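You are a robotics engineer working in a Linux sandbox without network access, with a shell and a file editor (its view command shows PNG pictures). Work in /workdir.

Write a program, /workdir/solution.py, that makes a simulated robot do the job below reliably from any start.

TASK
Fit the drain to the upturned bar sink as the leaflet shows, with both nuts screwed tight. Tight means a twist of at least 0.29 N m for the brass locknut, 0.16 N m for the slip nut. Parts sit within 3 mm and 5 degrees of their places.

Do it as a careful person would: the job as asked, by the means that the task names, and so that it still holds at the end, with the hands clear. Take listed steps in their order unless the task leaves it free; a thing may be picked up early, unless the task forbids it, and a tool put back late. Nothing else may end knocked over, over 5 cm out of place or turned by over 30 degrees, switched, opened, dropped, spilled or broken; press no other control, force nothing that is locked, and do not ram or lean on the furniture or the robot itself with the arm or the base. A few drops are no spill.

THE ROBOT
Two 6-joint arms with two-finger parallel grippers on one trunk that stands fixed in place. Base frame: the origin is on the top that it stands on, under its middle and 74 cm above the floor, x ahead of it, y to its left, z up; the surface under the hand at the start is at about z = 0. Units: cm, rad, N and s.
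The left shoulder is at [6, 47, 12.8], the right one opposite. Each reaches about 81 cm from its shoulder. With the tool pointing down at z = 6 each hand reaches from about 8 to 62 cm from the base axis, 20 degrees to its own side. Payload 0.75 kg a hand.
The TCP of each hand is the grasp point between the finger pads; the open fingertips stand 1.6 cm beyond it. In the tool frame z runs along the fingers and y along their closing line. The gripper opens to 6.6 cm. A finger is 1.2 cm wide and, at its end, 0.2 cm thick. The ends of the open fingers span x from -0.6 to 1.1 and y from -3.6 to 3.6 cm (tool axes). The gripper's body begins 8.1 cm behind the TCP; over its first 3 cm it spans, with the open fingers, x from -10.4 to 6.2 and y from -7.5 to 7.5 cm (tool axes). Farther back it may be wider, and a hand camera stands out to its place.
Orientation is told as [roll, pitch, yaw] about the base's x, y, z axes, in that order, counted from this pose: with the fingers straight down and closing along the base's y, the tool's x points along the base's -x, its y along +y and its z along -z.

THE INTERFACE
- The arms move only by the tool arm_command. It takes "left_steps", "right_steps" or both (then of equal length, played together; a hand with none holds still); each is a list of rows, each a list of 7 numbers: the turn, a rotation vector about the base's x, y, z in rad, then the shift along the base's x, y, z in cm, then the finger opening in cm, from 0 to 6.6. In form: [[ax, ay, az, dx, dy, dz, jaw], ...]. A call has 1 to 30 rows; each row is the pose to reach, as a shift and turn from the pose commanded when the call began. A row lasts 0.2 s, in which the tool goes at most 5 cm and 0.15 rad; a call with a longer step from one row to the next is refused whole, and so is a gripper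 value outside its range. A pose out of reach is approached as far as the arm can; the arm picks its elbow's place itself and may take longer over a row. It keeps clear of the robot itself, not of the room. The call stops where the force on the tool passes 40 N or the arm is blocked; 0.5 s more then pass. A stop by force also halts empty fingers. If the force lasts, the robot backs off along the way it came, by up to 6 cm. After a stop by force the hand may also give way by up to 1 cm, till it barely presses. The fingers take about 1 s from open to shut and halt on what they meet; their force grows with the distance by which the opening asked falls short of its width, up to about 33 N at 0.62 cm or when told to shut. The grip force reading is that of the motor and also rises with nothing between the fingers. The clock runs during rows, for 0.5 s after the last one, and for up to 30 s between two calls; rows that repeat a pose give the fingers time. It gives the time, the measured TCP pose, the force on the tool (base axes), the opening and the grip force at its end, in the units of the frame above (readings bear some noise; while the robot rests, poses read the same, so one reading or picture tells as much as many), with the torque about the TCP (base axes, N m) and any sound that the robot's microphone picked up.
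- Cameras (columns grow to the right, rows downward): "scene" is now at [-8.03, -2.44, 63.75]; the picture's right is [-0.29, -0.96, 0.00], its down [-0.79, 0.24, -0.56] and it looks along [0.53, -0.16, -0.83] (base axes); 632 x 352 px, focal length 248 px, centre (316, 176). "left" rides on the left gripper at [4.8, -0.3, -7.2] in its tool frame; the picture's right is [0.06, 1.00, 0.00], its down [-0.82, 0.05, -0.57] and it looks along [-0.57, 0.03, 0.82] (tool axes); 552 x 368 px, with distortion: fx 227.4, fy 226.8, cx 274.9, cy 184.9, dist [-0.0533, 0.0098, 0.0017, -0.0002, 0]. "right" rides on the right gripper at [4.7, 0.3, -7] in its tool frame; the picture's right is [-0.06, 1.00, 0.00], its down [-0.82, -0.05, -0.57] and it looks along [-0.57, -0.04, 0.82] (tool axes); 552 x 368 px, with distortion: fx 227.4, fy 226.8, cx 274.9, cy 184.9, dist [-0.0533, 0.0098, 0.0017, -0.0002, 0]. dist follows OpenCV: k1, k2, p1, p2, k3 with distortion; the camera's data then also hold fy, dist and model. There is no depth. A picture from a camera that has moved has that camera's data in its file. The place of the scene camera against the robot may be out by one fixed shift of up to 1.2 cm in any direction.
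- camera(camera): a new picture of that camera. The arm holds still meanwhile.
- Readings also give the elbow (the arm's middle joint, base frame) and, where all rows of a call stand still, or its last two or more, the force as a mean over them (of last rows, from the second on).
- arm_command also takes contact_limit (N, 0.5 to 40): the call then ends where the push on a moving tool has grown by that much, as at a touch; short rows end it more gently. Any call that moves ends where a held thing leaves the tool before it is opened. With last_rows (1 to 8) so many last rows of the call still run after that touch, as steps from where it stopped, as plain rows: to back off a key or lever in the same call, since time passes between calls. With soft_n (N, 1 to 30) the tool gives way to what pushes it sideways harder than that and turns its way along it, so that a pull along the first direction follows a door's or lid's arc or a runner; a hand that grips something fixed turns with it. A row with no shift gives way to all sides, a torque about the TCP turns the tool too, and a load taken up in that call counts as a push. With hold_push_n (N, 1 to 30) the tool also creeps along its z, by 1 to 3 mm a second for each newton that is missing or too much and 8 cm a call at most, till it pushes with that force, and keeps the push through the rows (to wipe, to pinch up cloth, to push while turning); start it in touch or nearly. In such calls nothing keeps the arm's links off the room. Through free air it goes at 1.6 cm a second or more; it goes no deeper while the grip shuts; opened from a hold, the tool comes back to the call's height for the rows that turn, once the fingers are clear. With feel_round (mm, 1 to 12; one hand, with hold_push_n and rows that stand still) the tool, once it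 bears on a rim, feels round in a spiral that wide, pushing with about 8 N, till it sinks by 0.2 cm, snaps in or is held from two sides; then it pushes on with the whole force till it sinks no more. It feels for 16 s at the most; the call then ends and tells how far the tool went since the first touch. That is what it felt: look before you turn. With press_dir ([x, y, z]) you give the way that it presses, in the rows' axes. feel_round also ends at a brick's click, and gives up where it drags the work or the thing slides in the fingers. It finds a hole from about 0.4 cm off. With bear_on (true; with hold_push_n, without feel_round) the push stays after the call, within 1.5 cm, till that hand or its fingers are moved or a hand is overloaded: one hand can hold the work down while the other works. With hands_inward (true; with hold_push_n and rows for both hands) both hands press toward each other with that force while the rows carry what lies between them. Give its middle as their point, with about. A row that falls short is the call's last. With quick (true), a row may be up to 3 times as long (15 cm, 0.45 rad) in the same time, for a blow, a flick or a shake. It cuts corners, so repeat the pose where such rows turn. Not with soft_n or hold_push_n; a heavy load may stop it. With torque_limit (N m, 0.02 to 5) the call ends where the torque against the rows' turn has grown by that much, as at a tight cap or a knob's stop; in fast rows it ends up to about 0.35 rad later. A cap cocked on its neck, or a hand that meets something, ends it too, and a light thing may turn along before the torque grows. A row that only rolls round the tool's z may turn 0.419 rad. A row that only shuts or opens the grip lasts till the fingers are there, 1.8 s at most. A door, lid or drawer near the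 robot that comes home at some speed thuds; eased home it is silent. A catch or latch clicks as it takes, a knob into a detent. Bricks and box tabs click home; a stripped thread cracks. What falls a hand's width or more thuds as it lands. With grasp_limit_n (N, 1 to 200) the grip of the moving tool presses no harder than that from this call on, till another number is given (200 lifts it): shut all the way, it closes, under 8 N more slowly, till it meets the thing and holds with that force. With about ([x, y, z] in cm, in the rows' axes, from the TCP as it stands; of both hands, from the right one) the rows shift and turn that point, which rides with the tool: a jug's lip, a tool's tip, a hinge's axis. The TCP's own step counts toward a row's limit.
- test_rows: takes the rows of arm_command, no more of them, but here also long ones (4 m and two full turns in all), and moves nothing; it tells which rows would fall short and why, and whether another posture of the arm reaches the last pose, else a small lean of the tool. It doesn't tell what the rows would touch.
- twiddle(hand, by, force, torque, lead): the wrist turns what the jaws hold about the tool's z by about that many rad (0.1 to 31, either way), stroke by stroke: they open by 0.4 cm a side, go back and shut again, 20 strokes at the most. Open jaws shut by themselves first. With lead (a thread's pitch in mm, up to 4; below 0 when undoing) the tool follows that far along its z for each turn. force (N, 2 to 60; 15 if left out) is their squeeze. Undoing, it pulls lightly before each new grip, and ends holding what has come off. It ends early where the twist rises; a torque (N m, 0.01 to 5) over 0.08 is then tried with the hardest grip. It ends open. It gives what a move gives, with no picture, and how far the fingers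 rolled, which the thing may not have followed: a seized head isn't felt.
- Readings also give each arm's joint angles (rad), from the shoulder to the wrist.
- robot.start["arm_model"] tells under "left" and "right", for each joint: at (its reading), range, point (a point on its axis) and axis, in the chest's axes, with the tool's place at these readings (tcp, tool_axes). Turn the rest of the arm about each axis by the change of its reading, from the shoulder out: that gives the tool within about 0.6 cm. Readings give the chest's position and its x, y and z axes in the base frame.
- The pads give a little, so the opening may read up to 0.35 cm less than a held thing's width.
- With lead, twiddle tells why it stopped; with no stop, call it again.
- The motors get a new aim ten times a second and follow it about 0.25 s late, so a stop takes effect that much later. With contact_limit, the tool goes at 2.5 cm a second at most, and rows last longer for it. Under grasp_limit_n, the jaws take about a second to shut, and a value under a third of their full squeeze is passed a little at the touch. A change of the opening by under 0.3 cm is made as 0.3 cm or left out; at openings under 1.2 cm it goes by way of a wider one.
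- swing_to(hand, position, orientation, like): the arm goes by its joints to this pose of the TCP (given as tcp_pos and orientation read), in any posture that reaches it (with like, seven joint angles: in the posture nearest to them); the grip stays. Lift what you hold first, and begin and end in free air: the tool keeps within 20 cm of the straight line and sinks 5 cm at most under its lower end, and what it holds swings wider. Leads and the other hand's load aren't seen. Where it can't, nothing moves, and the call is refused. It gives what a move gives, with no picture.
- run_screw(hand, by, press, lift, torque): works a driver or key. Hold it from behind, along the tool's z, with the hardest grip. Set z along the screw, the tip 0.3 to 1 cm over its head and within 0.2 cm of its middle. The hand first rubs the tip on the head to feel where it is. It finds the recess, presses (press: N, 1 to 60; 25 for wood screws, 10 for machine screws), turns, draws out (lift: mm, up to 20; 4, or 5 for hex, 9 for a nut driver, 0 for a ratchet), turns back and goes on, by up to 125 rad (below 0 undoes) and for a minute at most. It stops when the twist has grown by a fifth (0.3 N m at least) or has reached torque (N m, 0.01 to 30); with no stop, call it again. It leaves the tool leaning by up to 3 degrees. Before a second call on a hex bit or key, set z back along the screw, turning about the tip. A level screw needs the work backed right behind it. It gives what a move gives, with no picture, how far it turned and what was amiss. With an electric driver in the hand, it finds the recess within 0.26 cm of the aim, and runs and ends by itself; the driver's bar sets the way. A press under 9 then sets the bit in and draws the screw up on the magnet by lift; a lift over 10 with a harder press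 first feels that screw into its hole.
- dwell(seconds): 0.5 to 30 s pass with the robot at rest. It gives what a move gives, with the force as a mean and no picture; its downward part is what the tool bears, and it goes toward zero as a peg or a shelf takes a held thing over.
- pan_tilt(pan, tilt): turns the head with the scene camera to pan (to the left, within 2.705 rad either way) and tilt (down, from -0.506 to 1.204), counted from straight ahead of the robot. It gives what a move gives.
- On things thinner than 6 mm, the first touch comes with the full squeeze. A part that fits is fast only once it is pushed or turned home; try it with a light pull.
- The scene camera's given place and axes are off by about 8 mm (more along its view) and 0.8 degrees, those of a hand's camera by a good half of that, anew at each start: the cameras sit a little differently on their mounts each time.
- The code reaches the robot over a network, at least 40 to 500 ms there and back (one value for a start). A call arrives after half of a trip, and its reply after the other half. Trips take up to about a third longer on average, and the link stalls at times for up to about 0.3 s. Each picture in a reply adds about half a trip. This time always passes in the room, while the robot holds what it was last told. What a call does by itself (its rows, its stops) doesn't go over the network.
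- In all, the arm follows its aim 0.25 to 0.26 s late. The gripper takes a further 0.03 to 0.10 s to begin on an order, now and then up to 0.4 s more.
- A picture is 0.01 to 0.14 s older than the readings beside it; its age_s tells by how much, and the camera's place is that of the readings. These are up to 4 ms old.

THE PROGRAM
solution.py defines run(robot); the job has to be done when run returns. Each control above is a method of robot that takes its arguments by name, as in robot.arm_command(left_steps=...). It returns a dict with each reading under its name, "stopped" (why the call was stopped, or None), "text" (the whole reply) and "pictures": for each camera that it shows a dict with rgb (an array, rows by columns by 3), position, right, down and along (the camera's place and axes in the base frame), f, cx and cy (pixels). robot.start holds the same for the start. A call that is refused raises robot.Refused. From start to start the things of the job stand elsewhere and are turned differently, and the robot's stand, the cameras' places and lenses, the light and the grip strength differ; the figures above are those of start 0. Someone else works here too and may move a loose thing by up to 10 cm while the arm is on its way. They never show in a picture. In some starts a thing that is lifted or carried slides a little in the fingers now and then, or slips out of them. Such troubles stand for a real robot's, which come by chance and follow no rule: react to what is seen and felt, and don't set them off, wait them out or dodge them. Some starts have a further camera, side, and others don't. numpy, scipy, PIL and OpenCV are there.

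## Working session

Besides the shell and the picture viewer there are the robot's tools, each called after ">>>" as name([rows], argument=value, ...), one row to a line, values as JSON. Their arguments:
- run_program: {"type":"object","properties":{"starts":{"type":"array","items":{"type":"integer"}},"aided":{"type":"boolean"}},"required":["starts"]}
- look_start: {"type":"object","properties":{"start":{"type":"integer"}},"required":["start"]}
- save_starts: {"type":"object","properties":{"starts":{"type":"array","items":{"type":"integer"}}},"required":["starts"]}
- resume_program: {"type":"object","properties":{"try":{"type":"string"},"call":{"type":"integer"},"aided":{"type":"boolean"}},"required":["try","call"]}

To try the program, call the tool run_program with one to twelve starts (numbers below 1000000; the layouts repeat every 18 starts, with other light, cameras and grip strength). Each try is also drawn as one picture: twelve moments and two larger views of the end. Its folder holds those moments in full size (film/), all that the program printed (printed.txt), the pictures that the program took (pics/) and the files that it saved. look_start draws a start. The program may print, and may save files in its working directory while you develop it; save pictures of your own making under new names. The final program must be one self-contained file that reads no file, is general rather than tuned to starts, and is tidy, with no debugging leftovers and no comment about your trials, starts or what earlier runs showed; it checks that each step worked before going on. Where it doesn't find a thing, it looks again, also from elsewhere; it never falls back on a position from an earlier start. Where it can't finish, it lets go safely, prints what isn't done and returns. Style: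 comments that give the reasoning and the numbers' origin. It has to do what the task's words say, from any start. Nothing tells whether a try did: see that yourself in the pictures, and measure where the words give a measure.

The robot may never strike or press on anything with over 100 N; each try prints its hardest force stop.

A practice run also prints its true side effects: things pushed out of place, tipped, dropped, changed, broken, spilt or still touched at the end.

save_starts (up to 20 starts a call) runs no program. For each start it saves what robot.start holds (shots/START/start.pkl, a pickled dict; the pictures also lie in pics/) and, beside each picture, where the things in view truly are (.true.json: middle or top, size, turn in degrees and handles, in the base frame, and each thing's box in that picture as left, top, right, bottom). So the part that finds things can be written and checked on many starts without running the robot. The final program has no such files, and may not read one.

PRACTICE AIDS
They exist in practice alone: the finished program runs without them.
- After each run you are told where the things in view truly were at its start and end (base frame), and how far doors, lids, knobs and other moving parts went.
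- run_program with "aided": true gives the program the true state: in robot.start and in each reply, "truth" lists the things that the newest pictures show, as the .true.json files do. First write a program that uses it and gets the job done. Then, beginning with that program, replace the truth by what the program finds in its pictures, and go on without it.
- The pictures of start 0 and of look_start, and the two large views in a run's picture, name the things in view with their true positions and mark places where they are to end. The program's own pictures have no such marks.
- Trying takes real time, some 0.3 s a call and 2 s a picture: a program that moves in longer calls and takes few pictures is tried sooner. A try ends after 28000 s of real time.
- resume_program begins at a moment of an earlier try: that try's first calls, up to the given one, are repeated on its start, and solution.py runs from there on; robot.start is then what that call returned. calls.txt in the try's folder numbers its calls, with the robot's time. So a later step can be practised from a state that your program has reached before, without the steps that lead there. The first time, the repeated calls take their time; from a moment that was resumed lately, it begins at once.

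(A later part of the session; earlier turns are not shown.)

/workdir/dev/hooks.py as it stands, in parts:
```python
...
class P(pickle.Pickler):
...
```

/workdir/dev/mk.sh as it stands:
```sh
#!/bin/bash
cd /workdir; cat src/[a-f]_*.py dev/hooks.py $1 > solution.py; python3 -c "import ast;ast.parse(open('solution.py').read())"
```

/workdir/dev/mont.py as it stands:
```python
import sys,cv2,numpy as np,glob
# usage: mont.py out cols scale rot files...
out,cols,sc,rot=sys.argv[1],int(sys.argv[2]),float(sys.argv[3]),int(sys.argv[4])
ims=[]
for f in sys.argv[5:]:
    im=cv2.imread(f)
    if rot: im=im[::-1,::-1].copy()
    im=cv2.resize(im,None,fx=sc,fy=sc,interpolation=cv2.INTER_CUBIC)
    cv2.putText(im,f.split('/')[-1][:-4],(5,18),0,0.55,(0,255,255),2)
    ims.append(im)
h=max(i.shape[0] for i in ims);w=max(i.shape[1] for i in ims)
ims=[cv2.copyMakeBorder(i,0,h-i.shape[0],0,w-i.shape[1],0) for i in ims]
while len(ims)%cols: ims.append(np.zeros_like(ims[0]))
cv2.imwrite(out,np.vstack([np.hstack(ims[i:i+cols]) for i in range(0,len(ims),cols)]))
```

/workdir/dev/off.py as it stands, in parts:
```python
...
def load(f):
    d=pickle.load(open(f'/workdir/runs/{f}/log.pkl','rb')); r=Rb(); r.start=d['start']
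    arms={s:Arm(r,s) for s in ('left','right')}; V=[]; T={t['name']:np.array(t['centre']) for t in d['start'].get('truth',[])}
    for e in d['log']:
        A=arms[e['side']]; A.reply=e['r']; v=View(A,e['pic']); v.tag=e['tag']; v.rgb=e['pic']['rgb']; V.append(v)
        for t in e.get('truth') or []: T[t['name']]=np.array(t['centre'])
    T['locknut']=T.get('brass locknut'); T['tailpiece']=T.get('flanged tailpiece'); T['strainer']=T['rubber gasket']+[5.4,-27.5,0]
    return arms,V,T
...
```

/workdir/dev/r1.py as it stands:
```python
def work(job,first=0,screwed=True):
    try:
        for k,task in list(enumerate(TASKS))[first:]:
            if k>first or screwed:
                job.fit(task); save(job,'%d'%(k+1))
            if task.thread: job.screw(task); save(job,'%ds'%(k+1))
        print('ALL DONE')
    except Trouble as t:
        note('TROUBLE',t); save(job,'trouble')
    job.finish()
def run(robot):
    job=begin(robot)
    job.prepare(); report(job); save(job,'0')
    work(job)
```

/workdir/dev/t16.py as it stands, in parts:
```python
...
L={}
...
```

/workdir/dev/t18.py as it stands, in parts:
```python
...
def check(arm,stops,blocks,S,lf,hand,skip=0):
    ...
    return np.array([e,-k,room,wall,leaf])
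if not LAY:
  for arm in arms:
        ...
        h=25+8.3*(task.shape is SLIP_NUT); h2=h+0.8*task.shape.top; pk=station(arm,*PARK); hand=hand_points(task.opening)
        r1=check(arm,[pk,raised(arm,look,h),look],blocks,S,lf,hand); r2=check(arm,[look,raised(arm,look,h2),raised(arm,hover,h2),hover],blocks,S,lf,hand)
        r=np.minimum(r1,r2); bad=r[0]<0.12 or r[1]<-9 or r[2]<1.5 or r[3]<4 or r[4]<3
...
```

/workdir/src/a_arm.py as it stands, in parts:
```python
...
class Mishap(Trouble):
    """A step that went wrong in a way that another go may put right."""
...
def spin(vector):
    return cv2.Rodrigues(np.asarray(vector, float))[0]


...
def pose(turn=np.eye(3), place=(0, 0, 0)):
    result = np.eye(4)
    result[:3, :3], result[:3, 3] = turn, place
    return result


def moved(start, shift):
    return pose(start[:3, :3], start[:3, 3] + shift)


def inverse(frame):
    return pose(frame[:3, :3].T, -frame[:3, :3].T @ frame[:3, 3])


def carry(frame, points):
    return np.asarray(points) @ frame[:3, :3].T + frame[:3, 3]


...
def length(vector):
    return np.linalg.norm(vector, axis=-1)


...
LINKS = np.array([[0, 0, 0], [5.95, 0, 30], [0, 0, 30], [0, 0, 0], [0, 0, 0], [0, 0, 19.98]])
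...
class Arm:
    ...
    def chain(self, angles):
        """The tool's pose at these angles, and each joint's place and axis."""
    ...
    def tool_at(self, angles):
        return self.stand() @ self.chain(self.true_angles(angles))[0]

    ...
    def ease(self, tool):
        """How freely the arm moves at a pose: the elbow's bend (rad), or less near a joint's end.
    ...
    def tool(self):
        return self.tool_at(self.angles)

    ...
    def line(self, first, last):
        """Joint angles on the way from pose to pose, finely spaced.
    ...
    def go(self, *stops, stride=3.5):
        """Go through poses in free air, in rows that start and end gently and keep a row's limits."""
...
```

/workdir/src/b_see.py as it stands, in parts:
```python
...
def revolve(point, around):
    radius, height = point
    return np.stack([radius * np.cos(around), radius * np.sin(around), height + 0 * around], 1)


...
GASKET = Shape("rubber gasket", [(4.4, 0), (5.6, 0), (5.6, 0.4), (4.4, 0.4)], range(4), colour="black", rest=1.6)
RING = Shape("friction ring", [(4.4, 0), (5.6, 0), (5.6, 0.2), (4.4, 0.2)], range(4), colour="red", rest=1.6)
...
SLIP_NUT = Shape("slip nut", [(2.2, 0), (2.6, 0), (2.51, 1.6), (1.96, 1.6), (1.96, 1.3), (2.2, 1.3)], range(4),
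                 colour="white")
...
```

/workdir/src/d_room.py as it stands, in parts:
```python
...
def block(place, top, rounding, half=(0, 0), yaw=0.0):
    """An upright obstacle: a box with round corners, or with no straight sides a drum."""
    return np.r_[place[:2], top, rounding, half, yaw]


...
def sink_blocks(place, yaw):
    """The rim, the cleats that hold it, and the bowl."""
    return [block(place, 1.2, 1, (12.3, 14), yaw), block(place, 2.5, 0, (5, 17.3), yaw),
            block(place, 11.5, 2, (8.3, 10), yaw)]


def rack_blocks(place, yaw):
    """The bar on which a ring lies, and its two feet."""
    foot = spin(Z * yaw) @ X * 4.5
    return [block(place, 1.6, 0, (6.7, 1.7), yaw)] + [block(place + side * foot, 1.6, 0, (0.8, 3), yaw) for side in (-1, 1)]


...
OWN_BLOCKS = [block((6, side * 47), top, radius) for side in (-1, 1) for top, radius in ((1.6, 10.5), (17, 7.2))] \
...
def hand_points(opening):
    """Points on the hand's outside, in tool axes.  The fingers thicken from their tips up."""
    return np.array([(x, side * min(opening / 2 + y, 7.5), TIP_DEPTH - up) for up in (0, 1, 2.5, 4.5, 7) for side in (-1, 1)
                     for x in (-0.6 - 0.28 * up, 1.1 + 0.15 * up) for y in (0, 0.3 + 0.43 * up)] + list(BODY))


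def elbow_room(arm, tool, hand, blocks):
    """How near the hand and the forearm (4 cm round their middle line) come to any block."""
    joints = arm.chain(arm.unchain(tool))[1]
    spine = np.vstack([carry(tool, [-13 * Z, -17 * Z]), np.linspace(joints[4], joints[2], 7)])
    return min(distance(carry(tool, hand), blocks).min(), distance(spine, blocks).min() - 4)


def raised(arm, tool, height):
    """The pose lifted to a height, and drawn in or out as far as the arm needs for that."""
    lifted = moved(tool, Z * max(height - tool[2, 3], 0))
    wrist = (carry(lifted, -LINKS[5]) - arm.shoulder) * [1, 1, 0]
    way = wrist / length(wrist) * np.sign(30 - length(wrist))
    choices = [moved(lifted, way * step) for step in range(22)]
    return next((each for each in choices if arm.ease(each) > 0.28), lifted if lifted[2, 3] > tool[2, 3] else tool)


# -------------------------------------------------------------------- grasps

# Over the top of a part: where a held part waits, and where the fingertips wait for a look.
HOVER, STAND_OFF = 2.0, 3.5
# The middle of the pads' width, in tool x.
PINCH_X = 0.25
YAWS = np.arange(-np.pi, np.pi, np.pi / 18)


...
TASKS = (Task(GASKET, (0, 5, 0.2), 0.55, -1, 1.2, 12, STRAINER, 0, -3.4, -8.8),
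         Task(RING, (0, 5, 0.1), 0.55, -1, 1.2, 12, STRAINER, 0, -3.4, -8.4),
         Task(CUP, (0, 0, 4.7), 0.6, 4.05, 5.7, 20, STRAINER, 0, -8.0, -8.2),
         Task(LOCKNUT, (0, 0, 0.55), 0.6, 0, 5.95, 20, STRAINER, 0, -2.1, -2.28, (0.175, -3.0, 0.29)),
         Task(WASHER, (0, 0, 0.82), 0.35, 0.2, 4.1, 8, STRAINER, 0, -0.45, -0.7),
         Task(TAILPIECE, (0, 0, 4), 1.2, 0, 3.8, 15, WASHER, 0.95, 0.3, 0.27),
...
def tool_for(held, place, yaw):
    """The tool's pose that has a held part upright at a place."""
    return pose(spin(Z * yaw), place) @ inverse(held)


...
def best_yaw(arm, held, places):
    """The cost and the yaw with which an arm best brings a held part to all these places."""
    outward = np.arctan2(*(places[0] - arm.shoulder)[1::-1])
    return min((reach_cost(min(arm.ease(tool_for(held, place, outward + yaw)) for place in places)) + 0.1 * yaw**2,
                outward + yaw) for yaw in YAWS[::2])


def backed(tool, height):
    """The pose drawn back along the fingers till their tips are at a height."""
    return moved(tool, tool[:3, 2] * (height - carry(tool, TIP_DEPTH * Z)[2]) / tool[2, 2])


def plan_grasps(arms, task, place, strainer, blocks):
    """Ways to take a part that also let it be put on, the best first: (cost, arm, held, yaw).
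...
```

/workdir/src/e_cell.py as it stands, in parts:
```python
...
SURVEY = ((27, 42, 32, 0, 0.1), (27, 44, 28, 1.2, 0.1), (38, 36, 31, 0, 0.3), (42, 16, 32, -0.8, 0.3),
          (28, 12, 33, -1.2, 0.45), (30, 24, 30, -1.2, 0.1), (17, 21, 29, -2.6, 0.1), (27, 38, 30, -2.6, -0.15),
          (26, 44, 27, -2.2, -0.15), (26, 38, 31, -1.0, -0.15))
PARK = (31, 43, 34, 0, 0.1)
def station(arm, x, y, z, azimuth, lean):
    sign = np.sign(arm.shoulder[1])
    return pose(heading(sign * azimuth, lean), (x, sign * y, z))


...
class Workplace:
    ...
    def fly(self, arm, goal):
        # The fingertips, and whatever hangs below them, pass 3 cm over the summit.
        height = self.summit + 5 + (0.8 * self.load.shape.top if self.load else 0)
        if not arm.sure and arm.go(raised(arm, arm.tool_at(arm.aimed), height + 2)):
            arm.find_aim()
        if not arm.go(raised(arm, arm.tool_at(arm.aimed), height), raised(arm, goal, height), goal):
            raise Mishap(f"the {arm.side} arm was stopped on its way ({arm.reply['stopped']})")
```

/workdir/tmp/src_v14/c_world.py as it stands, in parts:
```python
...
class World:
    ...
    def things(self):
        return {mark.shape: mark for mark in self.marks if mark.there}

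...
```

```bash
cd /workdir; cat > dev/t20.py <<'EOF'
import sys; LAY=list(map(int,sys.argv[1:])); sys.argv=['x']; __name__='m'
exec(open('/workdir/dev/t16.py').read())
for s,k in ((9,6),(13,6),(7,6),(8,4),(2,4)):
    T=dict(L[s]); S=T[GASKET]+[5.4,-27.5,18.36]
    fix=OWN_BLOCKS+sink_blocks(S,0)+rack_blocks(T[GASKET],0)+rack_blocks(T[RING],0)+[block(S,20,2.4),block(S,16,5.6)]
    task=TASKS[k]; P=T[task.shape]; blocks=fix+[block(T[t.shape],T[t.shape][2]+t.shape.top,t.shape.radius) for t in TASKS[k+1:] if t.shape in T]
    pl=plan_grasps(arms,task,P,S,blocks)
    print([(round(c,2),a.side,round(np.arcsin(inverse(h)[0,2]),1),round(y,2)) for c,a,h,y in pl[:6]])
    c,arm,held,yaw=pl[0]; G=tool_for(held,P,yaw); look=backed(G,P[2]+task.shape.top+STAND_OFF)
    c2,y2=best_yaw(arm,held,[S+Z*(task.entry+HOVER),S+Z*task.loose])
    hover=tool_for(held,S+Z*(task.entry+HOVER),y2); aside=0 if task.by_wall else task.shape.radius+2.5
    hover=max((moved(hover,hover[:3,1]*side*aside) for side in (-1,1)),key=arm.ease)
    h=25+8.3*(task.shape is SLIP_NUT); h2=h+0.8*task.shape.top; hand=hand_points(task.opening)
    st=[look,raised(arm,look,h2),raised(arm,hover,h2),hover]
    print('layout',s)
    for a,b in zip(st,st[1:]):
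        for q in arm.line(a,b)[::6]:
            t=arm.chain(q)[0]; print('  ',q,t[:3,3],'ease %.2f room %.1f'%(arm.ease(t),elbow_room(arm,t,hand,blocks)))
        print()
EOF
python3 dev/t20.py
```

```text
[(np.float64(0.82), 'left', np.float64(0.4), np.float64(-2.62)), (np.float64(0.84), 'left', np.float64(0.4), np.float64(1.92)), (np.float64(0.92), 'left', np.float64(0.4), np.float64(2.09)), (np.float64(0.94), 'left', np.float64(0.4), np.float64(-2.79)), (np.float64(1.04), 'left', np.float64(0.4), np.float64(-2.44)), (np.float64(1.06), 'left', np.float64(0.4), np.float64(1.75))]
layout 9
   [-0.023 -0.183  2.414 -0.214  1.264  2.697] [23.346 42.566  6.583] ease 0.88 room 4.0
   [-0.023 -0.319  2.271 -0.204  1.537  2.638] [23.346 42.566 13.582] ease 0.98 room 6.9
   [-0.023 -0.382  2.082 -0.208  1.783  2.587] [23.346 42.566 20.581] ease 0.97 room 7.8
   [-0.023 -0.385  1.851 -0.226  2.012  2.533] [23.346 42.566 27.581] ease 0.44 room 11.9
   [-0.023 -0.335  1.569 -0.26   2.237  2.468] [23.346 42.566 34.58 ] ease -0.12 room 17.9

   [-0.023 -0.335  1.569 -0.26   2.237  2.468] [23.346 42.566 34.58 ] ease -0.12 room 17.9
   [-0.332 -0.175  1.42  -0.415  2.005  1.761] [28.592 31.474 34.58 ] ease 0.46 room 22.4
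   [-0.641 -0.005  1.23  -0.385  1.765  1.136] [30.901 19.234 34.58 ] ease 0.99 room 20.7
   [-0.95   0.187  0.979 -0.209  1.631  0.513] [29.13   7.495 34.58 ] ease 0.76 room 13.8
   [-1.26   0.453  0.562  0.046  1.728 -0.1  ] [22.683 -1.948 34.58 ] ease 0.34 room 10.7

   [-1.26   0.453  0.562  0.046  1.728 -0.1  ] [22.683 -1.948 34.58 ] ease 0.34 room 10.7
   [-1.26   0.428  0.629  0.045  1.687 -0.102] [22.683 -1.948 33.981] ease 0.41 room 10.7
   [-1.26   0.407  0.687  0.045  1.651 -0.104] [22.683 -1.948 33.381] ease 0.47 room 10.7
   [-1.26   0.389  0.738  0.045  1.617 -0.105] [22.683 -1.948 32.782] ease 0.52 room 10.7
   [-1.26   0.374  0.784  0.045  1.586 -0.106] [22.683 -1.948 32.182] ease 0.56 room 10.3

[(np.float64(0.88), 'left', np.float64(-0.3), np.float64(-0.0)), (np.float64(0.91), 'left', np.float64(-0.3), np.float64(0.17)), (np.float64(1.04), 'left', np.float64(-0.4), np.float64(-0.0)), (np.float64(1.11), 'left', np.float64(-0.4), np.float64(0.17)), (np.float64(1.2), 'left', np.float64(-0.2), np.float64(0.17)), (np.float64(1.37), 'left', np.float64(-0.3), np.float64(-0.17))]
layout 13
   [ 0.154 -0.268  2.465  0.048  1.242  0.132] [21.937 50.4    6.638] ease 1.12 room 4.2
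   [ 0.154 -0.399  2.311  0.046  1.526  0.146] [21.937 50.4   13.624] ease 1.18 room 6.5
   [ 0.154 -0.453  2.113  0.046  1.778  0.157] [21.937 50.4   20.609] ease 1.03 room 7.6
   [ 0.154 -0.447  1.875  0.05   2.009  0.169] [21.937 50.4   27.595] ease 0.45 room 11.8
   [ 0.154 -0.389  1.589  0.058  2.237  0.183] [21.937 50.4   34.58 ] ease -0.12 room 17.9

   [ 0.154 -0.389  1.589  0.058  2.237  0.183] [21.937 50.4   34.58 ] ease -0.12 room 17.9
   [-0.219 -0.253  1.472  0.179  2.178  0.601] [27.405 45.235 34.58 ] ease 0.03 room 19.7
   [-0.592 -0.112  1.329  0.268  2.103  0.996] [30.91  35.742 34.58 ] ease 0.22 room 22.3
   [-0.965  0.041  1.15   0.317  2.03   1.373] [29.458 22.959 34.58 ] ease 0.40 room 19.7
   [-1.338  0.215  0.914  0.328  1.981  1.742] [20.864  9.894 34.58 ] ease 0.52 room 7.3

   [-1.338  0.215  0.914  0.328  1.981  1.742] [20.864  9.894 34.58 ] ease 0.52 room 7.3
   [-1.338  0.202  0.956  0.324  1.954  1.732] [20.864  9.894 33.941] ease 0.59 room 7.3
   [-1.338  0.19   0.996  0.321  1.927  1.723] [20.864  9.894 33.303] ease 0.66 room 7.3
   [-1.338  0.18   1.033  0.318  1.902  1.714] [20.864  9.894 32.664] ease 0.72 room 7.3
   [-1.338  0.171  1.069  0.315  1.877  1.705] [20.864  9.894 32.025] ease 0.78 room 7.3

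[(np.float64(0.75), 'left', np.float64(-0.2), np.float64(-1.57)), (np.float64(0.76), 'left', np.float64(-0.2), np.float64(-1.75)), (np.float64(0.76), 'left', np.float64(-0.3), np.float64(-1.75)), (np.float64(0.77), 'left', np.float64(-0.3), np.float64(-1.92)), (np.float64(0.78), 'left', np.float64(-0.3), np.float64(-2.09)), (np.float64(0.79), 'left', np.float64(-0.2), np.float64(-2.09))]
layout 7
   [ 0.201 -0.014  2.172  0.24   0.957  1.636] [35.9   57.074  6.678] ease 1.01 room 11.9
   [ 0.201 -0.122  2.035  0.211  1.196  1.698] [35.9   57.074 13.653] ease 1.07 room 16.1
   [ 0.201 -0.173  1.85   0.198  1.427  1.748] [35.9   57.074 20.629] ease 1.10 room 18.9
   [ 0.201 -0.171  1.614  0.197  1.656  1.793] [35.9   57.074 27.604] ease 1.10 room 22.4
   [ 0.201 -0.112  1.311  0.207  1.895  1.843] [35.9   57.074 34.58 ] ease 0.74 room 22.3

   [ 0.201 -0.112  1.311  0.207  1.895  1.843] [35.9   57.074 34.58 ] ease 0.74 room 22.3
   [-0.087 -0.055  1.248  0.18   2.065  0.993] [35.911 47.546 34.58 ] ease 0.31 room 22.1
   [-0.376  0.004  1.178  0.014  2.16   0.067] [33.858 36.265 34.58 ] ease 0.08 room 21.8
   [-0.664  0.065  1.101 -0.166  2.11  -0.872] [29.987 24.612 34.58 ] ease 0.20 room 15.8
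   [-0.953  0.13   1.015 -0.217  1.971 -1.739] [24.46  14.191 34.58 ] ease 0.55 room 12.9

   [-0.953  0.13   1.015 -0.217  1.971 -1.739] [24.46  14.191 34.58 ] ease 0.55 room 12.9
   [-0.953  0.119  1.053 -0.214  1.945 -1.733] [24.46  14.191 33.948] ease 0.61 room 12.3
   [-0.953  0.109  1.089 -0.212  1.92  -1.727] [24.46  14.191 33.315] ease 0.68 room 11.6
   [-0.953  0.1    1.124 -0.21   1.895 -1.721] [24.46  14.191 32.683] ease 0.74 room 11.0
   [-0.953  0.091  1.157 -0.209  1.87  -1.716] [24.46  14.191 32.05 ] ease 0.80 room 10.4

[(np.float64(0.09), 'right', np.float64(0.1), np.float64(1.75)), (np.float64(0.09), 'right', np.float64(0.1), np.float64(1.92)), (np.float64(0.1), 'right', np.float64(0.1), np.float64(1.05)), (np.float64(0.11), 'right', np.float64(0.1), np.float64(2.44)), (np.float64(0.14), 'right', np.float64(0.1), np.float64(1.22)), (np.float64(0.17), 'right', np.float64(0.1), np.float64(1.57))]
layout 8
   [ 1.688 -0.067  2.22   0.007  0.889 -0.062] [  2.26  -16.239   6.752] ease 0.80 room 4.0
   [ 1.688 -0.149  2.125  0.007  1.066 -0.06 ] [  2.26  -16.239  11.644] ease 0.56 room 4.0
   [ 1.688 -0.202  2.007  0.006  1.237 -0.059] [  2.26  -16.239  16.536] ease 0.40 room 4.0
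   [ 1.688 -0.226  1.866  0.006  1.402 -0.058] [  2.26  -16.239  21.428] ease 0.33 room 4.0
   [ 1.688 -0.224  1.701  0.006  1.565 -0.057] [  2.26  -16.239  26.32 ] ease 0.34 room 4.0

   [ 1.688 -0.224  1.701  0.006  1.565 -0.057] [  2.26  -16.239  26.32 ] ease 0.34 room 4.0
   [ 1.529 -0.06   1.527  0.007  1.574 -0.065] [  7.366 -11.044  26.32 ] ease 0.82 room 1.9
   [ 1.37   0.113  1.315  0.007  1.614 -0.074] [14.018 -6.815 26.32 ] ease 1.10 room 5.4
   [ 1.211  0.306  1.043  0.008  1.693 -0.081] [22.018 -3.91  26.32 ] ease 0.82 room 5.3
   [ 1.052  0.571  0.611  0.009  1.86  -0.088] [31.096 -2.642 26.32 ] ease 0.39 room 4.6

   [ 1.052  0.571  0.611  0.009  1.86  -0.088] [31.096 -2.642 26.32 ] ease 0.39 room 4.6
   [ 1.052  0.573  0.628  0.009  1.841 -0.088] [31.22  -2.425 25.755] ease 0.41 room 4.0
   [ 1.052  0.575  0.644  0.009  1.823 -0.088] [31.344 -2.208 25.189] ease 0.42 room 3.5
   [ 1.052  0.579  0.658  0.009  1.805 -0.089] [31.468 -1.991 24.624] ease 0.44 room 2.9
   [ 1.052  0.583  0.671  0.009  1.789 -0.089] [31.592 -1.774 24.059] ease 0.45 room 2.3

[(np.float64(7.39), 'right', np.float64(0.8), np.float64(1.92))]
layout 2
   [ 0.349  0.198  2.141  0.961  1.065 -2.177] [ 32.397 -22.138   6.272] ease 1.20 room 5.6
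   [ 0.349  0.088  2.084  0.895  1.166 -2.028] [ 32.397 -22.138  11.284] ease 1.09 room 8.4
   [ 0.349  0.004  1.999  0.848  1.275 -1.89 ] [ 32.397 -22.138  16.296] ease 1.00 room 9.4
   [ 0.349 -0.053  1.888  0.818  1.388 -1.763] [ 32.397 -22.138  21.308] ease 0.95 room 12.4
   [ 0.349 -0.083  1.752  0.802  1.502 -1.641] [ 32.397 -22.138  26.32 ] ease 0.92 room 16.1

   [ 0.349 -0.083  1.752  0.802  1.502 -1.641] [ 32.397 -22.138  26.32 ] ease 0.92 room 16.1
   [ 0.603 -0.07   1.738  0.777  1.2   -1.336] [ 31.209 -13.776  26.32 ] ease 0.88 room 12.7
   [ 0.858 -0.058  1.724  0.635  0.923 -0.966] [28.201 -6.896 26.32 ] ease 0.87 room 6.4
   [ 1.112 -0.045  1.709  0.319  0.725 -0.451] [23.617 -1.965 26.32 ] ease 0.88 room 4.4
   [ 1.366 -0.032  1.695 -0.148  0.689  0.206] [17.809  0.653 26.32 ] ease 0.88 room 4.4

   [ 1.366 -0.032  1.695 -0.148  0.689  0.206] [17.809  0.653 26.32 ] ease 0.88 room 4.4
   [ 1.366 -0.031  1.712 -0.151  0.67   0.21 ] [17.809  0.653 25.74 ] ease 0.86 room 3.8
   [ 1.366 -0.028  1.729 -0.155  0.651  0.215] [17.809  0.653 25.16 ] ease 0.83 room 3.2
   [ 1.366 -0.026  1.745 -0.159  0.632  0.22 ] [17.809  0.653 24.579] ease 0.80 room 2.7
   [ 1.366 -0.023  1.761 -0.163  0.614  0.225] [17.809  0.653 23.999] ease 0.77 room 2.1
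```

```bash
cd /workdir; python3 - <<'EOF'
import re
p='src/d_room.py'; s=open(p).read()
old=s[s.index('def raised(arm, tool, height):'):s.index('# -------------------------------------------------------------------- grasps')]
new='''def raised(arm, tool, height):
    """The pose lifted to a height; drawn in or out, and the fingers let hang, as far as the arm needs for that."""
    lifted = moved(tool, Z * max(height - tool[2, 3], 0))
    wrist = (carry(lifted, -LINKS[5]) - arm.shoulder) * [1, 1, 0]
    way, plumb = wrist / length(wrist) * np.sign(30 - length(wrist)), np.cross(Z, tool[:3, 2])
    choices = (pose(spin(plumb * share) @ lifted[:3, :3], lifted[:3, 3] + way * step)
               for step in range(22) for share in (0, 0.5, 1))
    return next((each for each in choices if arm.ease(each) > 0.28), lifted)


def leeway(arm, route, hand, blocks):
    """The share, up to 1, that a route keeps of 0.15 rad from the joints' ends and 2.5 cm from all things."""
    tools = [arm.tool_at(angles) for first, last in zip(route, route[1:]) for angles in arm.line(first, last)[::2]]
    return min(min(1, arm.ease(tool) / 0.15, elbow_room(arm, tool, hand, blocks) / 2.5) for tool in tools)


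'''
s=s.replace(old,new); open(p,'w').write(s)
p='src/e_cell.py'; s=open(p).read()
old=s[s.index('        if not arm.go(raised(arm, arm.tool_at(arm.aimed), height), raised(arm, goal, height), goal):'):]
new='''        first, last = raised(arm, arm.tool_at(arm.aimed), height), raised(arm, goal, height)
        hand, blocks = hand_points(arm.jaw), self.blocks()
        if self.load:
            hand = np.vstack([hand, carry(self.load.held, revolve((self.load.shape.radius, 0), YAWS[::4]))])
        routes = [[first, last]]
        if leeway(arm, routes[0], hand, blocks) < 1:
            routes += [[first, raised(arm, station(arm, *each), height), last] for each in (PARK,) + SURVEY[2:7]]
        if not arm.go(*max(routes, key=lambda route: leeway(arm, route, hand, blocks) - 0.05 * len(route)), goal):
            raise Mishap(f"the {arm.side} arm was stopped on its way ({arm.reply['stopped']})")
'''
s=s.replace(old,new); open(p,'w').write(s)
p='dev/t18.py'; s=open(p).read()
s=s.replace("r1=check(arm,[pk,raised(arm,look,h),look],blocks,S,lf,hand); r2=check(arm,[look,raised(arm,look,h2),raised(arm,hover,h2),hover],blocks,S,lf,hand)",
"r1=check(arm,route(arm,pk,look,h,hand,blocks),blocks,S,lf,hand); r2=check(arm,route(arm,look,hover,h2,hand,blocks),blocks,S,lf,hand)")
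s=s.replace("if not LAY:","""def route(arm,a,b,h,hand,blocks):
    first,last=raised(arm,a,h),raised(arm,b,h); routes=[[first,last]]
    if leeway(arm,routes[0],hand,blocks)<1: routes+=[[first, raised(arm, station(arm, *each), h), last] for each in (PARK,) + SURVEY[2:7]]
    k=max(range(len(routes)),key=lambda k: leeway(arm,routes[k],hand,blocks)-0.05*len(routes[k]))
    if k: print('      via',k)
    return [a]+routes[k]+[b]
if not LAY:""")
open(p,'w').write(s)
EOF
(python3 dev/t18.py 0 1 2 3 4 5 6 7 8 > tmp/t18a.txt 2>&1 &  python3 dev/t18.py 9 10 11 12 13 14 15 16 17 > tmp/t18b.txt 2>&1; wait); cat tmp/t18a.txt tmp/t18b.txt | grep -A1 -E "BAD|via|NONE|Error|layout" | grep -v -E "^--|gasket"
```

```text
layout 0 [32.4  -5.   19.96] leaflet None
layout 1 [22.4   0.   19.96] leaflet [50.3, 24.1, 13.3]
layout 2 [22.4   0.   19.96] leaflet [50.8, 22.9, 13.3]
layout 3 [32.4  10.   19.96] leaflet [60.5, 35.9, 13.3]
layout 4 [27.4   5.   19.96] leaflet [55.9, 39.7, 13.3]
layout 5 [27.4  -5.   19.96] leaflet [55.3, 30.1, 13.3]
      via 1
   locknut         [  3.8 -16.9] right cost 0.00 lean 0.0 room 4.0 [ 0.33 -6.71  4.04 24.5  99.  ] [ 0.34 -6.63  1.99 24.5  99.  ] 
layout 6 [27.4   0.   19.96] leaflet [55.8, 27.9, 13.3]
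layout 7 [27.4  10.   19.96] leaflet [54.5, 34.9, 13.3]
      via 1
   slip nut        [35.9 58.5] left cost 0.75 lean -0.2 room 8.4 [ 0.58 -1.75 11.94 95.5   5.3 ] [ 0.47 -2.46 10.35 66.96  5.3 ] 
layout 8 [27.4   0.   19.96] leaflet [57.3, 20.7, 13.3]
      via 1
   sealing washer  [  2.2 -15.9] right cost 0.09 lean 0.1 room 3.6 [ 0.24 -7.64  4.03 19.5  99.  ] [ 0.25 -7.51  2.35 19.5  25.  ] 
layout 9 [27.4   0.   19.96] leaflet [57.1, 23.8, 13.3]
layout 10 [32.4   0.   19.96] leaflet None
layout 11 [32.4  -5.   19.96] leaflet [61.6, 28.8, 13.3]
layout 12 [27.4  -5.   19.96] leaflet [56.7, 22.5, 13.3]
layout 13 [22.4   5.   19.96] leaflet [50.1, 31.8, 13.3]
layout 14 [27.4   0.   19.96] leaflet [54.9, 33.7, 13.3]
layout 15 [32.4   5.   19.96] leaflet [59.3, 21.2, 13.3]
layout 16 [32.4   0.   19.96] leaflet [60.6, 35.5, 13.3]
layout 17 [27.4  -5.   19.96] leaflet [55.7, 18.3, 13.3]
```

```bash
cd /workdir; dev/mk.sh dev/r1.py
```

```text
(no output)
```

>>> run_program(starts=[20,39,26,35], aided=true)

```text
start 20: the program ran to its end; ended at 460 s after 241 calls; force stops 0; side effects: none; picture: runs/016_start20/film.png
truly, at the start (base frame, cm): rubber gasket middle [17.0, 27.5, 1.8], turned -90.0 degrees; friction ring middle [32.0, 27.5, 1.7], turned -90.0 degrees; pressure cup middle [19.7, -35.9, 2.6], turned 156.0 degrees; sealing washer middle [30.6, -17.2, 0.8], turned -106.0 degrees; flanged tailpiece middle [43.8, -7.3, 4.0], turned 40.0 degrees; brass locknut middle [17.1, -22.8, 0.6], turned 73.0 degrees; slip nut middle [23.7, 40.3, 0.8], turned -77.0 degrees; drain leaflet middle [50.8, 22.9, 13.3], turned -91.0 degrees
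truly, at the end (base frame, cm): rubber gasket middle [22.6, 0.1, 11.4], turned -179.0 degrees; friction ring middle [22.6, 0.0, 11.7], turned 34.0 degrees; pressure cup middle [22.6, -0.2, 14.4], turned 65.0 degrees; sealing washer middle [30.6, -17.2, 0.8], turned -106.0 degrees; flanged tailpiece middle [43.8, -7.3, 4.0], turned 40.0 degrees; brass locknut middle [12.2, -19.3, 0.6], turned 70.0 degrees; slip nut middle [23.7, 40.3, 0.8], turned -77.0 degrees; drain leaflet middle [50.8, 22.9, 13.3], turned -91.0 degrees
essure cup [20.6, -37.9, 6.6] 1
  [c165 458s] held [ 0.151  0.009  0.    -0.    -0.001] 0.915
      truth c166 pressure cup [30.2, -2.7, 25.1] 1
  [c167 470s] held [ 0.027  0.001 -0.001 -0.     0.001] 0.901
  [c167 470s] axis [22.356 -0.077 19.824] [22.246  0.053 19.984] True
      truth c168 pressure cup [22.2, -0.1, 23.7] 1
  [c173 487s] over [ 0.012 -0.031  0.016]
  [c174 489s] held [-0.002 -0.004  0.002 -0.001 -0.   ] 0.88
      truth c175 pressure cup [22.6, -0.2, 22.3] 0
  [c175 493s] down -0.182 [ 0.024 -0.025 -0.077] [1.2 5.6 2.1]
  [c176 496s] down -0.964 [ 0.06   0.018 -0.045] [1.4 5.8 1.2]
      truth c177 pressure cup [22.5, -0.2, 21.0] 0
  [c177 498s] down -1.745 [0.013 0.044 0.182] [1.1 5.  0.9]
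      truth c178 pressure cup [22.5, -0.2, 19.9] 0
  [c178 500s] down -2.527 [-0.001  0.004 -0.179] [2.1 5.1 0.9]
  [c179 502s] down -3.309 [ 0.013 -0.02   0.062] [1.4 5.  1. ]
      truth c180 pressure cup [22.5, -0.2, 18.4] 0
  [c180 505s] down -4.091 [-0.007 -0.009 -0.084] [2.1 4.6 1.9]
  [c181 507s] down -4.873 [-0.009  0.045  0.159] [0.9 4.2 0.3]
      truth c182 pressure cup [22.5, -0.2, 16.8] 0
  [c182 509s] down -5.655 [-0.08  -0.045 -0.12 ] [0.6 4.6 1.1]
      truth c184 pressure cup [22.5, -0.2, 16.0] 0
  [c184 514s] down -6.436 [-0.067  0.03  -0.13 ] [-0.7  0.  -0.8]
  [c185 516s] down -7.218 [ 0.044  0.033 -0.059] [-0.2  0.9 -0.2]
      truth c186 pressure cup [22.6, -0.2, 14.8] 0
  [c186 519s] down -8.0 [0.017 0.035 0.225] [-0.2  1.4  1. ]
  [c187 521s] held [-0.006 -0.    -0.018  0.    -0.003] 0.863
  [c187 521s] let go? [0.023 0.052 0.244] 0.005
  [c191 532s] seat pressure cup [ 0.166 -0.069 -0.009] 0.015 0.921
  [c191 532s] CHECKPOINT 3
  [c191 532s] plan locknut [ 16.945 -22.736  -0.007] right 0.289 0.0 -1.396
      truth c194 brass locknut [14.2, -20.7, 0.6] 0
Going at it again: the locknut is not where it was.
  [c194 546s] MISHAP the locknut is not where it was
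      truth c195 brass locknut [12.2, -19.3, 0.6] 0
  [c197 561s] hunt []
  [c199 567s] hunt []
  [c201 573s] hunt []
  [c203 579s] hunt []
  [c205 585s] hunt []
  [c208 597s] hunt []
  [c211 605s] hunt []
  [c213 610s] hunt []
  [c215 618s] hunt []
  [c217 624s] hunt []
  [c220 633s] hunt []
  [c223 643s] hunt []
  [c226 654s] hunt []
  [c228 657s] hunt []
  [c230 663s] hunt []
  [c232 668s] hunt []
  [c234 673s] hunt []
  [c236 681s] hunt []
  [c238 686s] hunt []
  [c240 693s] hunt []
  [c240 693s] TROUBLE the locknut is nowhere to be seen
  [c240 693s] CHECKPOINT trouble

start 39: the program ran to its end; ended at 876 s after 473 calls; force stops 0; side effects: none; picture: runs/016_start39/film.png
truly, at the start (base frame, cm): rubber gasket middle [27.0, 37.5, 1.8], turned -90.0 degrees; friction ring middle [42.0, 37.5, 1.7], turned -90.0 degrees; pressure cup middle [47.4, -21.0, 2.6], turned -122.0 degrees; sealing washer middle [17.7, -14.8, 0.8], turned -131.0 degrees; flanged tailpiece middle [34.1, -16.8, 4.0], turned 153.0 degrees; brass locknut middle [18.7, -24.9, 0.6], turned -167.0 degrees; slip nut middle [26.7, 54.3, 0.8], turned 70.0 degrees; drain leaflet middle [60.5, 35.9, 13.3], turned -86.0 degrees
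truly, at the end (base frame, cm): rubber gasket middle [32.6, 10.0, 11.4], turned -150.0 degrees; friction ring middle [32.5, 10.0, 11.7], turned 36.0 degrees; pressure cup middle [32.5, 10.0, 14.4], turned -116.0 degrees; sealing washer middle [32.6, 10.0, 20.1], turned -175.0 degrees; flanged tailpiece middle [32.5, 10.0, 24.2], turned 139.0 degrees; brass locknut middle [32.5, 10.0, 17.5], turned 126.0 degrees; slip nut middle [32.5, 10.0, 20.1], turned 14.0 degrees; drain leaflet middle [60.5, 35.9, 13.3], turned -86.0 degrees
0.013 [-0.01  0.06  0.09] [ 2.6 -1.8  0. ] [ 0.122  0.003 -0.085] 5.44
  [c436 1337s] turn -1.5 lag -0.011 [-0.06  0.    0.  ] [ 0.2 -1.2  0.1] [0.044 0.003 0.04 ] 6.6
  [c437 1338s] nut [-0.014  0.03  -0.511] 0.012 0.875
  [c439 1347s] turn 1.5 lag 0.009 [0.03 0.14 0.04] [ 3.8 -4.   0.8] [ 0.133 -0.057 -0.02 ] 5.24
  [c441 1352s] turn -1.5 lag -0.012 [-0.06 -0.04 -0.04] [ 0.   0.  -0.3] [ 0.025  0.064 -0.03 ] 6.6
  [c442 1353s] nut [-0.009  0.033 -0.611] 0.01 0.86
  [c444 1361s] turn 0.819 lag 0.018 [0.   0.03 0.04] [ 1.6 -0.1  0.9] [ 0.084  0.074 -0.08 ] 5.25
  [c446 1367s] turn 0.969 lag 0.008 [0.11 0.05 0.09] [ 2.1 -0.5 -0.2] [ 0.103  0.084 -0.091] 5.19
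  [c447 1371s] turn 1.119 lag 0.009 [0.17 0.1  0.1 ] [ 1.1 -1.3  0.1] [ 0.113  0.084 -0.102] 5.19
  [c448 1374s] turn 1.269 lag 0.008 [0.36 0.27 0.12] [ 2.8 -1.6  0.2] [ 0.132  0.084 -0.104] 5.19
  [c449 1377s] turn 1.419 lag 0.007 [0.51 0.29 0.03] [ 3.7 -2.3 -0.2] [ 0.142  0.094 -0.113] 5.19
  [c450 1381s] turn 1.569 lag 0.007 [0.46 0.28 0.1 ] [ 3.1 -3.7 -0.1] [ 0.152  0.084 -0.125] 5.19
  [c452 1387s] turn -1.5 lag -0.008 [-0.02 -0.04  0.  ] [ 0.   0.  -0.8] [0.054 0.054 0.013] 6.58
  [c453 1389s] nut [-0.013  0.041 -0.674] 0.011 0.853
  [c455 1395s] turn -1.35 lag 0.01 [0.1  0.03 0.08] [ 1.7 -3.6  0.2] [ 0.084 -0.066  0.013] 5.33
  [c456 1398s] turn -1.2 lag 0.011 [0.05 0.05 0.1 ] [ 1.5 -3.1  0.2] [ 0.075 -0.066  0.002] 5.33
  [c457 1401s] turn -1.05 lag 0.011 [0.09 0.   0.14] [ 1.8 -3.8 -0.1] [ 0.065 -0.066 -0.01 ] 5.31
  [c458 1405s] turn -0.9 lag 0.012 [ 0.13 -0.06  0.26] [-0.4 -1.   0.3] [ 0.054 -0.056 -0.019] 5.31
  [c459 1408s] turn -0.85 lag 0.016 [ 0.08 -0.09  0.31] [ 0.7 -2.  -0.2] [ 0.055 -0.056 -0.018] 5.31
  [c460 1411s] turn -0.8 lag 0.016 [ 0.13 -0.12  0.29] [ 0.3 -0.7  0.8] [ 0.045 -0.056 -0.02 ] 5.29
  [c461 1413s] turn -0.75 lag 0.013 [ 0.06 -0.07  0.31] [ 0.3 -1.6 -0.5] [ 0.044 -0.056 -0.018] 5.29
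  [c462 1416s] turn -0.7 lag 0.013 [ 0.09 -0.07  0.34] [ 0.8 -2.5  0.4] [ 0.054 -0.046 -0.038] 5.29
  [c463 1418s] turn -0.65 lag 0.018 [ 0.01 -0.16  0.41] [-0.9 -2.2  0.3] [ 0.054 -0.046 -0.047] 5.29
  [c464 1421s] turn -0.6 lag 0.04 [-0.14 -0.11  1.11] [-3.   0.5  1. ] [-0.016 -0.016 -0.037] 5.33
  [c465 1423s] turn -0.596 lag 0.04 [-0.16 -0.02  1.11] [-3.  -0.4 -0.2] [-0.017 -0.016 -0.036] 5.33
  [c467 1426s] turn 0 lag 0.009 [-0.02 -0.01  0.02] [ 0.4 -0.2 -0.9] [0.034 0.044 0.03 ] 6.6
  [c472 1439s] seat slip nut [-0.029  0.034  0.085] 0.013 0.821
  [c472 1439s] CHECKPOINT 7s
ALL DONE

start 26: the program ran to its end; ended at 708 s after 432 calls; force stops 0; side effects: none; picture: runs/016_start26/film.png
truly, at the start (base frame, cm): rubber gasket middle [22.0, 27.5, 1.8], turned -90.0 degrees; friction ring middle [37.0, 27.5, 1.7], turned -90.0 degrees; pressure cup middle [39.1, -33.2, 2.6], turned -142.0 degrees; sealing washer middle [2.2, -15.9, 0.8], turned -19.0 degrees; flanged tailpiece middle [40.1, -19.4, 4.0], turned 65.0 degrees; brass locknut middle [8.0, -32.8, 0.6], turned -150.0 degrees; slip nut middle [33.3, 48.8, 0.8], turned -49.0 degrees; drain leaflet middle [57.3, 20.7, 13.3], turned -90.0 degrees
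truly, at the end (base frame, cm): rubber gasket middle [27.6, 0.0, 11.4], turned 174.0 degrees; friction ring middle [27.5, 0.0, 11.7], turned -154.0 degrees; pressure cup middle [27.5, 0.0, 14.4], turned -96.0 degrees; flanged tailpiece middle [27.4, 0.0, 24.3], turned 25.0 degrees; brass locknut middle [27.5, 0.0, 17.5], turned 71.0 degrees; slip nut middle [27.5, 0.0, 20.1], turned 142.0 degrees; drain leaflet middle [57.3, 20.7, 13.3], turned -90.0 degrees
5 lag -0.016 [ 0.06 -0.01 -0.07] [-0.4  1.9 -1.1] [-0.045  0.032  0.357] 6.6
  [c386 1099s] nut [ 0.002 -0.001 -0.053] 0.012 0.839
      truth c388 slip nut [27.5, 0.0, 20.7] 0
  [c388 1107s] turn 1.5 lag 0.01 [-0.16 -0.09  0.05] [-1.6  0.1 -0.4] [-0.003 -0.025 -0.048] 5.55
  [c390 1111s] turn -1.5 lag -0.016 [ 0.02  0.05 -0.07] [ 3.2 -6.4  2.9] [ 0.098 -0.193 -0.316] 6.6
  [c391 1112s] nut [-0.011  0.016 -0.119] 0.005 0.775
  [c393 1118s] turn 1.5 lag 0.005 [-0.08 -0.08  0.07] [-0.9  3.3 -5.7] [ 0.126 -0.025  0.038] 5.27
  [c395 1122s] turn -1.5 lag -0.014 [-0.01 -0.01  0.01] [ 0.2 -0.2 -0.6] [ 0.068 -0.062 -0.498] 6.57
  [c396 1123s] nut [-0.014  0.018 -0.222] 0.006 0.847
  [c398 1130s] turn 1.5 lag 0.013 [-0.06  0.01  0.05] [-2.7  4.7 -1.7] [-0.062 -0.034 -0.257] 5.21
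  [c400 1134s] turn -1.5 lag -0.01 [ 0.    0.   -0.07] [ 3.3 -7.   2.2] [ 0.01  -0.182 -0.476] 6.6
  [c401 1136s] nut [ 0.008  0.018 -0.335] 0.007 0.841
  [c403 1146s] turn 1.5 lag 0.004 [-0.06  0.    0.1 ] [-1.6  3.8 -2.5] [-0.011 -0.033 -0.414] 5.42
  [c405 1151s] turn -1.5 lag -0.016 [ 0.04  0.06 -0.03] [ 2.3 -6.   2. ] [ 0.07  -0.171 -0.474] 6.6
  [c406 1152s] nut [ 0.016  0.028 -0.434] 0.007 0.858
  [c408 1161s] turn 1.5 lag 0.012 [-0.1  -0.09  0.08] [-1.8  2.8 -3.3] [ 0.009 -0.032 -0.503] 5.55
  [c410 1166s] turn -1.5 lag -0.015 [ 0.01  0.01 -0.06] [ 2.5 -5.9  1.6] [ 0.05  -0.171 -0.443] 6.6
  [c411 1168s] nut [ 0.032  0.    -0.51 ] 0.009 0.786
  [c413 1177s] turn 1.5 lag 0.007 [-0.06 -0.1   0.1 ] [ 0.8  1.2 -5.4] [ 0.227  0.008 -0.039] 5.27
  [c415 1183s] turn -1.5 lag -0.017 [ 0.02  0.   -0.05] [ 1.8 -3.2  0.5] [ 0.11  -0.08  -0.457] 6.57
  [c416 1185s] nut [-0.011  0.022 -0.626] 0.006 0.862
  [c418 1194s] turn 0.375 lag 0.014 [-0.1  -0.2   0.14] [-1.4  0.9 -1.5] [ 0.02  -0.131 -0.455] 5.15
  [c420 1204s] turn 0.525 lag 0.015 [-0.23 -0.39  0.3 ] [-2.   1.5 -2.2] [ 0.001 -0.131 -0.465] 5.12
  [c421 1208s] turn 0.575 lag 0.013 [-0.19 -0.32  0.35] [-1.2  0.7 -2.2] [ 0.001 -0.131 -0.465] 5.12
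  [c422 1213s] turn 0.625 lag 0.016 [-0.22 -0.25  0.4 ] [-1.3  1.4 -1. ] [-0.009 -0.131 -0.465] 5.12
  [c423 1217s] turn 0.675 lag 0.015 [-0.21 -0.16  0.43] [-0.8  0.9 -2.2] [-0.009 -0.131 -0.465] 5.12
  [c424 1221s] turn 0.725 lag 0.013 [-0.17 -0.14  0.42] [-1.6  0.7 -1.7] [-0.019 -0.131 -0.465] 5.12
  [c426 1224s] turn 0 lag -0.015 [ 0.    0.   -0.02] [ 2.  -4.7  1.9] [-0.039 -0.141 -0.329] 6.6
  [c431 1236s] seat slip nut [-0.044  0.044  0.09 ] 0.007 0.789
  [c431 1236s] CHECKPOINT 7s
ALL DONE

start 35: the program ran to its end; ended at 752 s after 405 calls; force stops 0; side effects: none; picture: runs/016_start35/film.png
truly, at the start (base frame, cm): rubber gasket middle [22.0, 22.5, 1.8], turned -90.0 degrees; friction ring middle [37.0, 22.5, 1.7], turned -90.0 degrees; pressure cup middle [37.4, -30.6, 2.6], turned -21.0 degrees; sealing washer middle [8.6, -34.1, 0.8], turned 171.0 degrees; flanged tailpiece middle [41.4, -50.3, 4.0], turned -39.0 degrees; brass locknut middle [22.4, -44.3, 0.6], turned -73.0 degrees; slip nut middle [30.6, 34.1, 0.8], turned -114.0 degrees; drain leaflet middle [55.7, 18.3, 13.3], turned -90.0 degrees
truly, at the end (base frame, cm): rubber gasket middle [27.5, -4.9, 11.4], turned 152.0 degrees; friction ring middle [27.5, -5.0, 11.7], turned -138.0 degrees; pressure cup middle [27.4, -5.0, 14.4], turned -48.0 degrees; flanged tailpiece middle [27.6, -5.0, 24.2], turned -68.0 degrees; brass locknut middle [27.5, -5.0, 17.5], turned -38.0 degrees; slip nut middle [27.5, -5.0, 20.1], turned -110.0 degrees; drain leaflet middle [55.7, 18.3, 13.3], turned -90.0 degrees
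urn 1.5 lag 0.011 [ 0.15 -0.03  0.08] [-0.7  0.  -0.4] [ 0.005 -0.011 -0.139] 5.52
  [c368 1193s] turn -1.5 lag -0.014 [-0.04  0.06 -0.07] [1.7 2.9 1.3] [0.074 0.09  0.034] 6.6
  [c369 1195s] nut [-0.032 -0.014 -0.472] 0.007 0.804
  [c371 1205s] turn 1.5 lag 0.012 [-0.06  0.08  0.07] [-0.3  0.2 -0.1] [-0.105  0.008 -0.091] 5.54
  [c373 1209s] turn -1.5 lag -0.015 [-0.01  0.02 -0.01] [1.5 2.5 1.9] [ 0.024  0.109 -0.118] 6.6
  [c374 1211s] nut [-0.033  0.012 -0.608] 0.01 0.832
  [c376 1220s] turn 0.9 lag 0.01 [0.06 0.02 0.04] [0.  0.3 0. ] [-0.065  0.017 -0.115] 5.42
  [c378 1226s] turn 1.05 lag 0.008 [0.1 0.  0.1] [ 0.2 -0.9 -0.3] [-0.065  0.017 -0.125] 5.38
  [c379 1228s] turn 1.2 lag 0.012 [ 0.25 -0.04  0.06] [ 1.2 -1.3 -0.2] [-0.065  0.017 -0.125] 5.38
  [c380 1231s] turn 1.35 lag 0.008 [0.25 0.01 0.08] [-0.9 -1.5  0.5] [-0.055  0.037 -0.125] 5.38
  [c381 1234s] turn 1.5 lag 0.01 [ 0.17 -0.03  0.07] [-0.2 -0.1 -0.2] [-0.055  0.038 -0.125] 5.36
  [c383 1240s] turn -1.5 lag -0.012 [ 0.   -0.05 -0.03] [1.  1.5 0.6] [0.044 0.088 0.028] 6.56
  [c384 1241s] nut [-0.031 -0.006 -0.708] 0.011 0.832
  [c386 1246s] turn -1.35 lag 0.011 [0.11 0.06 0.08] [-0.7 -0.7 -0.4] [-0.025 -0.022 -0.025] 5.17
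  [c387 1250s] turn -1.2 lag 0.013 [-0.01  0.19  0.05] [ 0.4 -0.2 -0.1] [-0.035 -0.023 -0.035] 5.16
  [c388 1253s] turn -1.05 lag 0.005 [-0.2   0.46  0.07] [ 0.5 -0.4  0.7] [-0.045 -0.023 -0.045] 5.16
  [c389 1256s] turn -0.9 lag 0.005 [-0.18  0.47  0.21] [1.1 2.1 0.4] [-0.045 -0.023 -0.055] 5.16
  [c390 1260s] turn -0.75 lag 0.011 [-0.13  0.59  0.3 ] [ 2.1  1.1 -0.4] [-0.045 -0.012 -0.055] 5.16
  [c391 1263s] turn -0.7 lag 0.014 [-0.06  0.29  0.32] [ 0.5  0.2 -0.1] [-0.045 -0.013 -0.055] 5.16
  [c392 1266s] turn -0.65 lag 0.015 [0.06 0.01 0.34] [-0.3 -1.4 -0.2] [-0.045 -0.012 -0.055] 5.16
  [c393 1269s] turn -0.6 lag 0.018 [-0.12  0.22  0.31] [ 0.6 -0.7  0.5] [-0.055 -0.013 -0.055] 5.16
  [c394 1272s] turn -0.55 lag 0.017 [-0.12  0.44  0.32] [ 0.7  0.6 -0.1] [-0.055 -0.003 -0.055] 5.16
  [c395 1275s] turn -0.5 lag 0.02 [-0.09  0.39  0.52] [1.8 2.6 0.1] [-0.045  0.008 -0.065] 5.16
  [c396 1278s] turn -0.496 lag 0.021 [0.08 0.12 0.6 ] [ 1.2 -0.5 -0.1] [-0.045  0.008 -0.064] 5.16
  [c397 1281s] turn -0.492 lag 0.024 [ 0.1  -0.08  0.55] [-0.4 -0.8 -1. ] [-0.045  0.008 -0.064] 5.16
  [c399 1285s] turn 0 lag 0.011 [ 0.   -0.01  0.02] [ 0.5  0.8 -0.5] [-0.055  0.058  0.02 ] 6.56
  [c404 1299s] seat slip nut [-0.031 -0.011  0.067] 0.012 0.83
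  [c404 1299s] CHECKPOINT 7s
ALL DONE
```

```bash
cd /workdir; ls runs/016_start20 | head -80; ls runs/016_start20/pics | tail -50; grep -h -E "MISHAP|STOPPED|TROUBLE|held not|seat: not" runs/016_*/printed.txt
```

```text
calls.txt
ck_0.pkl
ck_1.pkl
ck_2.pkl
ck_3.pkl
ck_trouble.pkl
dbg_079.jpg
dbg_081.jpg
dbg_084.jpg
dbg_093.jpg
dbg_097.jpg
dbg_108.jpg
dbg_111.jpg
dbg_117.jpg
dbg_127.jpg
dbg_131.jpg
dbg_147.jpg
dbg_152.jpg
dbg_165.jpg
dbg_167.jpg
dbg_174.jpg
dbg_187.jpg
dbg_191.jpg
dbg_194.jpg
dbg_197.jpg
dbg_199.jpg
dbg_201.jpg
dbg_203.jpg
dbg_205.jpg
dbg_208.jpg
dbg_211.jpg
dbg_213.jpg
dbg_215.jpg
dbg_217.jpg
dbg_220.jpg
dbg_223.jpg
dbg_226.jpg
dbg_228.jpg
dbg_230.jpg
dbg_232.jpg
dbg_234.jpg
dbg_236.jpg
dbg_238.jpg
dbg_240.jpg
film
film.png
pics
printed.txt
solution.py
197_right.json
197_right.png
205_right.json
205_right.png
219_right.json
219_right.png
223_right.json
223_right.png
226_right.json
226_right.png
230_right.json
230_right.png
232_right.json
232_right.png
234_right.json
234_right.png
236_right.json
236_right.png
238_right.json
238_right.png
242_left.json
242_left.png
245_right.json
245_right.png
247_right.json
247_right.png
249_right.json
249_right.png
252_right.json
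252_right.png
255_left.json
255_left.png
258_right.json
258_right.png
262_left.json
262_left.png
264_left.json
264_left.png
266_left.json
266_left.png
268_left.json
268_left.png
270_left.json
270_left.png
272_left.json
272_left.png
275_left.json
275_left.png
277_left.json
277_left.png
  [c146 415s] STOPPED arm_command stopped in row 5 (right hand): the held thing left the tool; the commanded pose is now the measured one t: 273.5 | left_tcp_pos: [31.74, 42.98, 33.92] | left_orientation: [0.049, -0.122, -0.073] | left_contact_force: [1.0, -0.7, 0.1] | left_wrist_torque: [-0.03, -0.03, -0.02] | left_opening: 6.61 | left_grasp_force: 0.0 | left_joint angles: [0.202, -0.337, 0.0, 1.545, -0.065, 1.819, 0.112] | left_elbow: [1.81, 47.9, 
  [c147 416s] MISHAP the pressure cup slipped out of the fingers
  [c194 546s] MISHAP the locknut is not where it was
  [c240 693s] TROUBLE the locknut is nowhere to be seen
  [c360 1092s] MISHAP the slip nut is not where it was
```

```bash
cd /workdir; python3 dev/mont.py tmp/m.png 3 0.5 0 runs/016_start20/dbg_194.jpg runs/016_start20/dbg_197.jpg runs/016_start20/dbg_199.jpg runs/016_start20/dbg_201.jpg runs/016_start20/dbg_203.jpg runs/016_start20/dbg_205.jpg
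```

```text
(no output)
```

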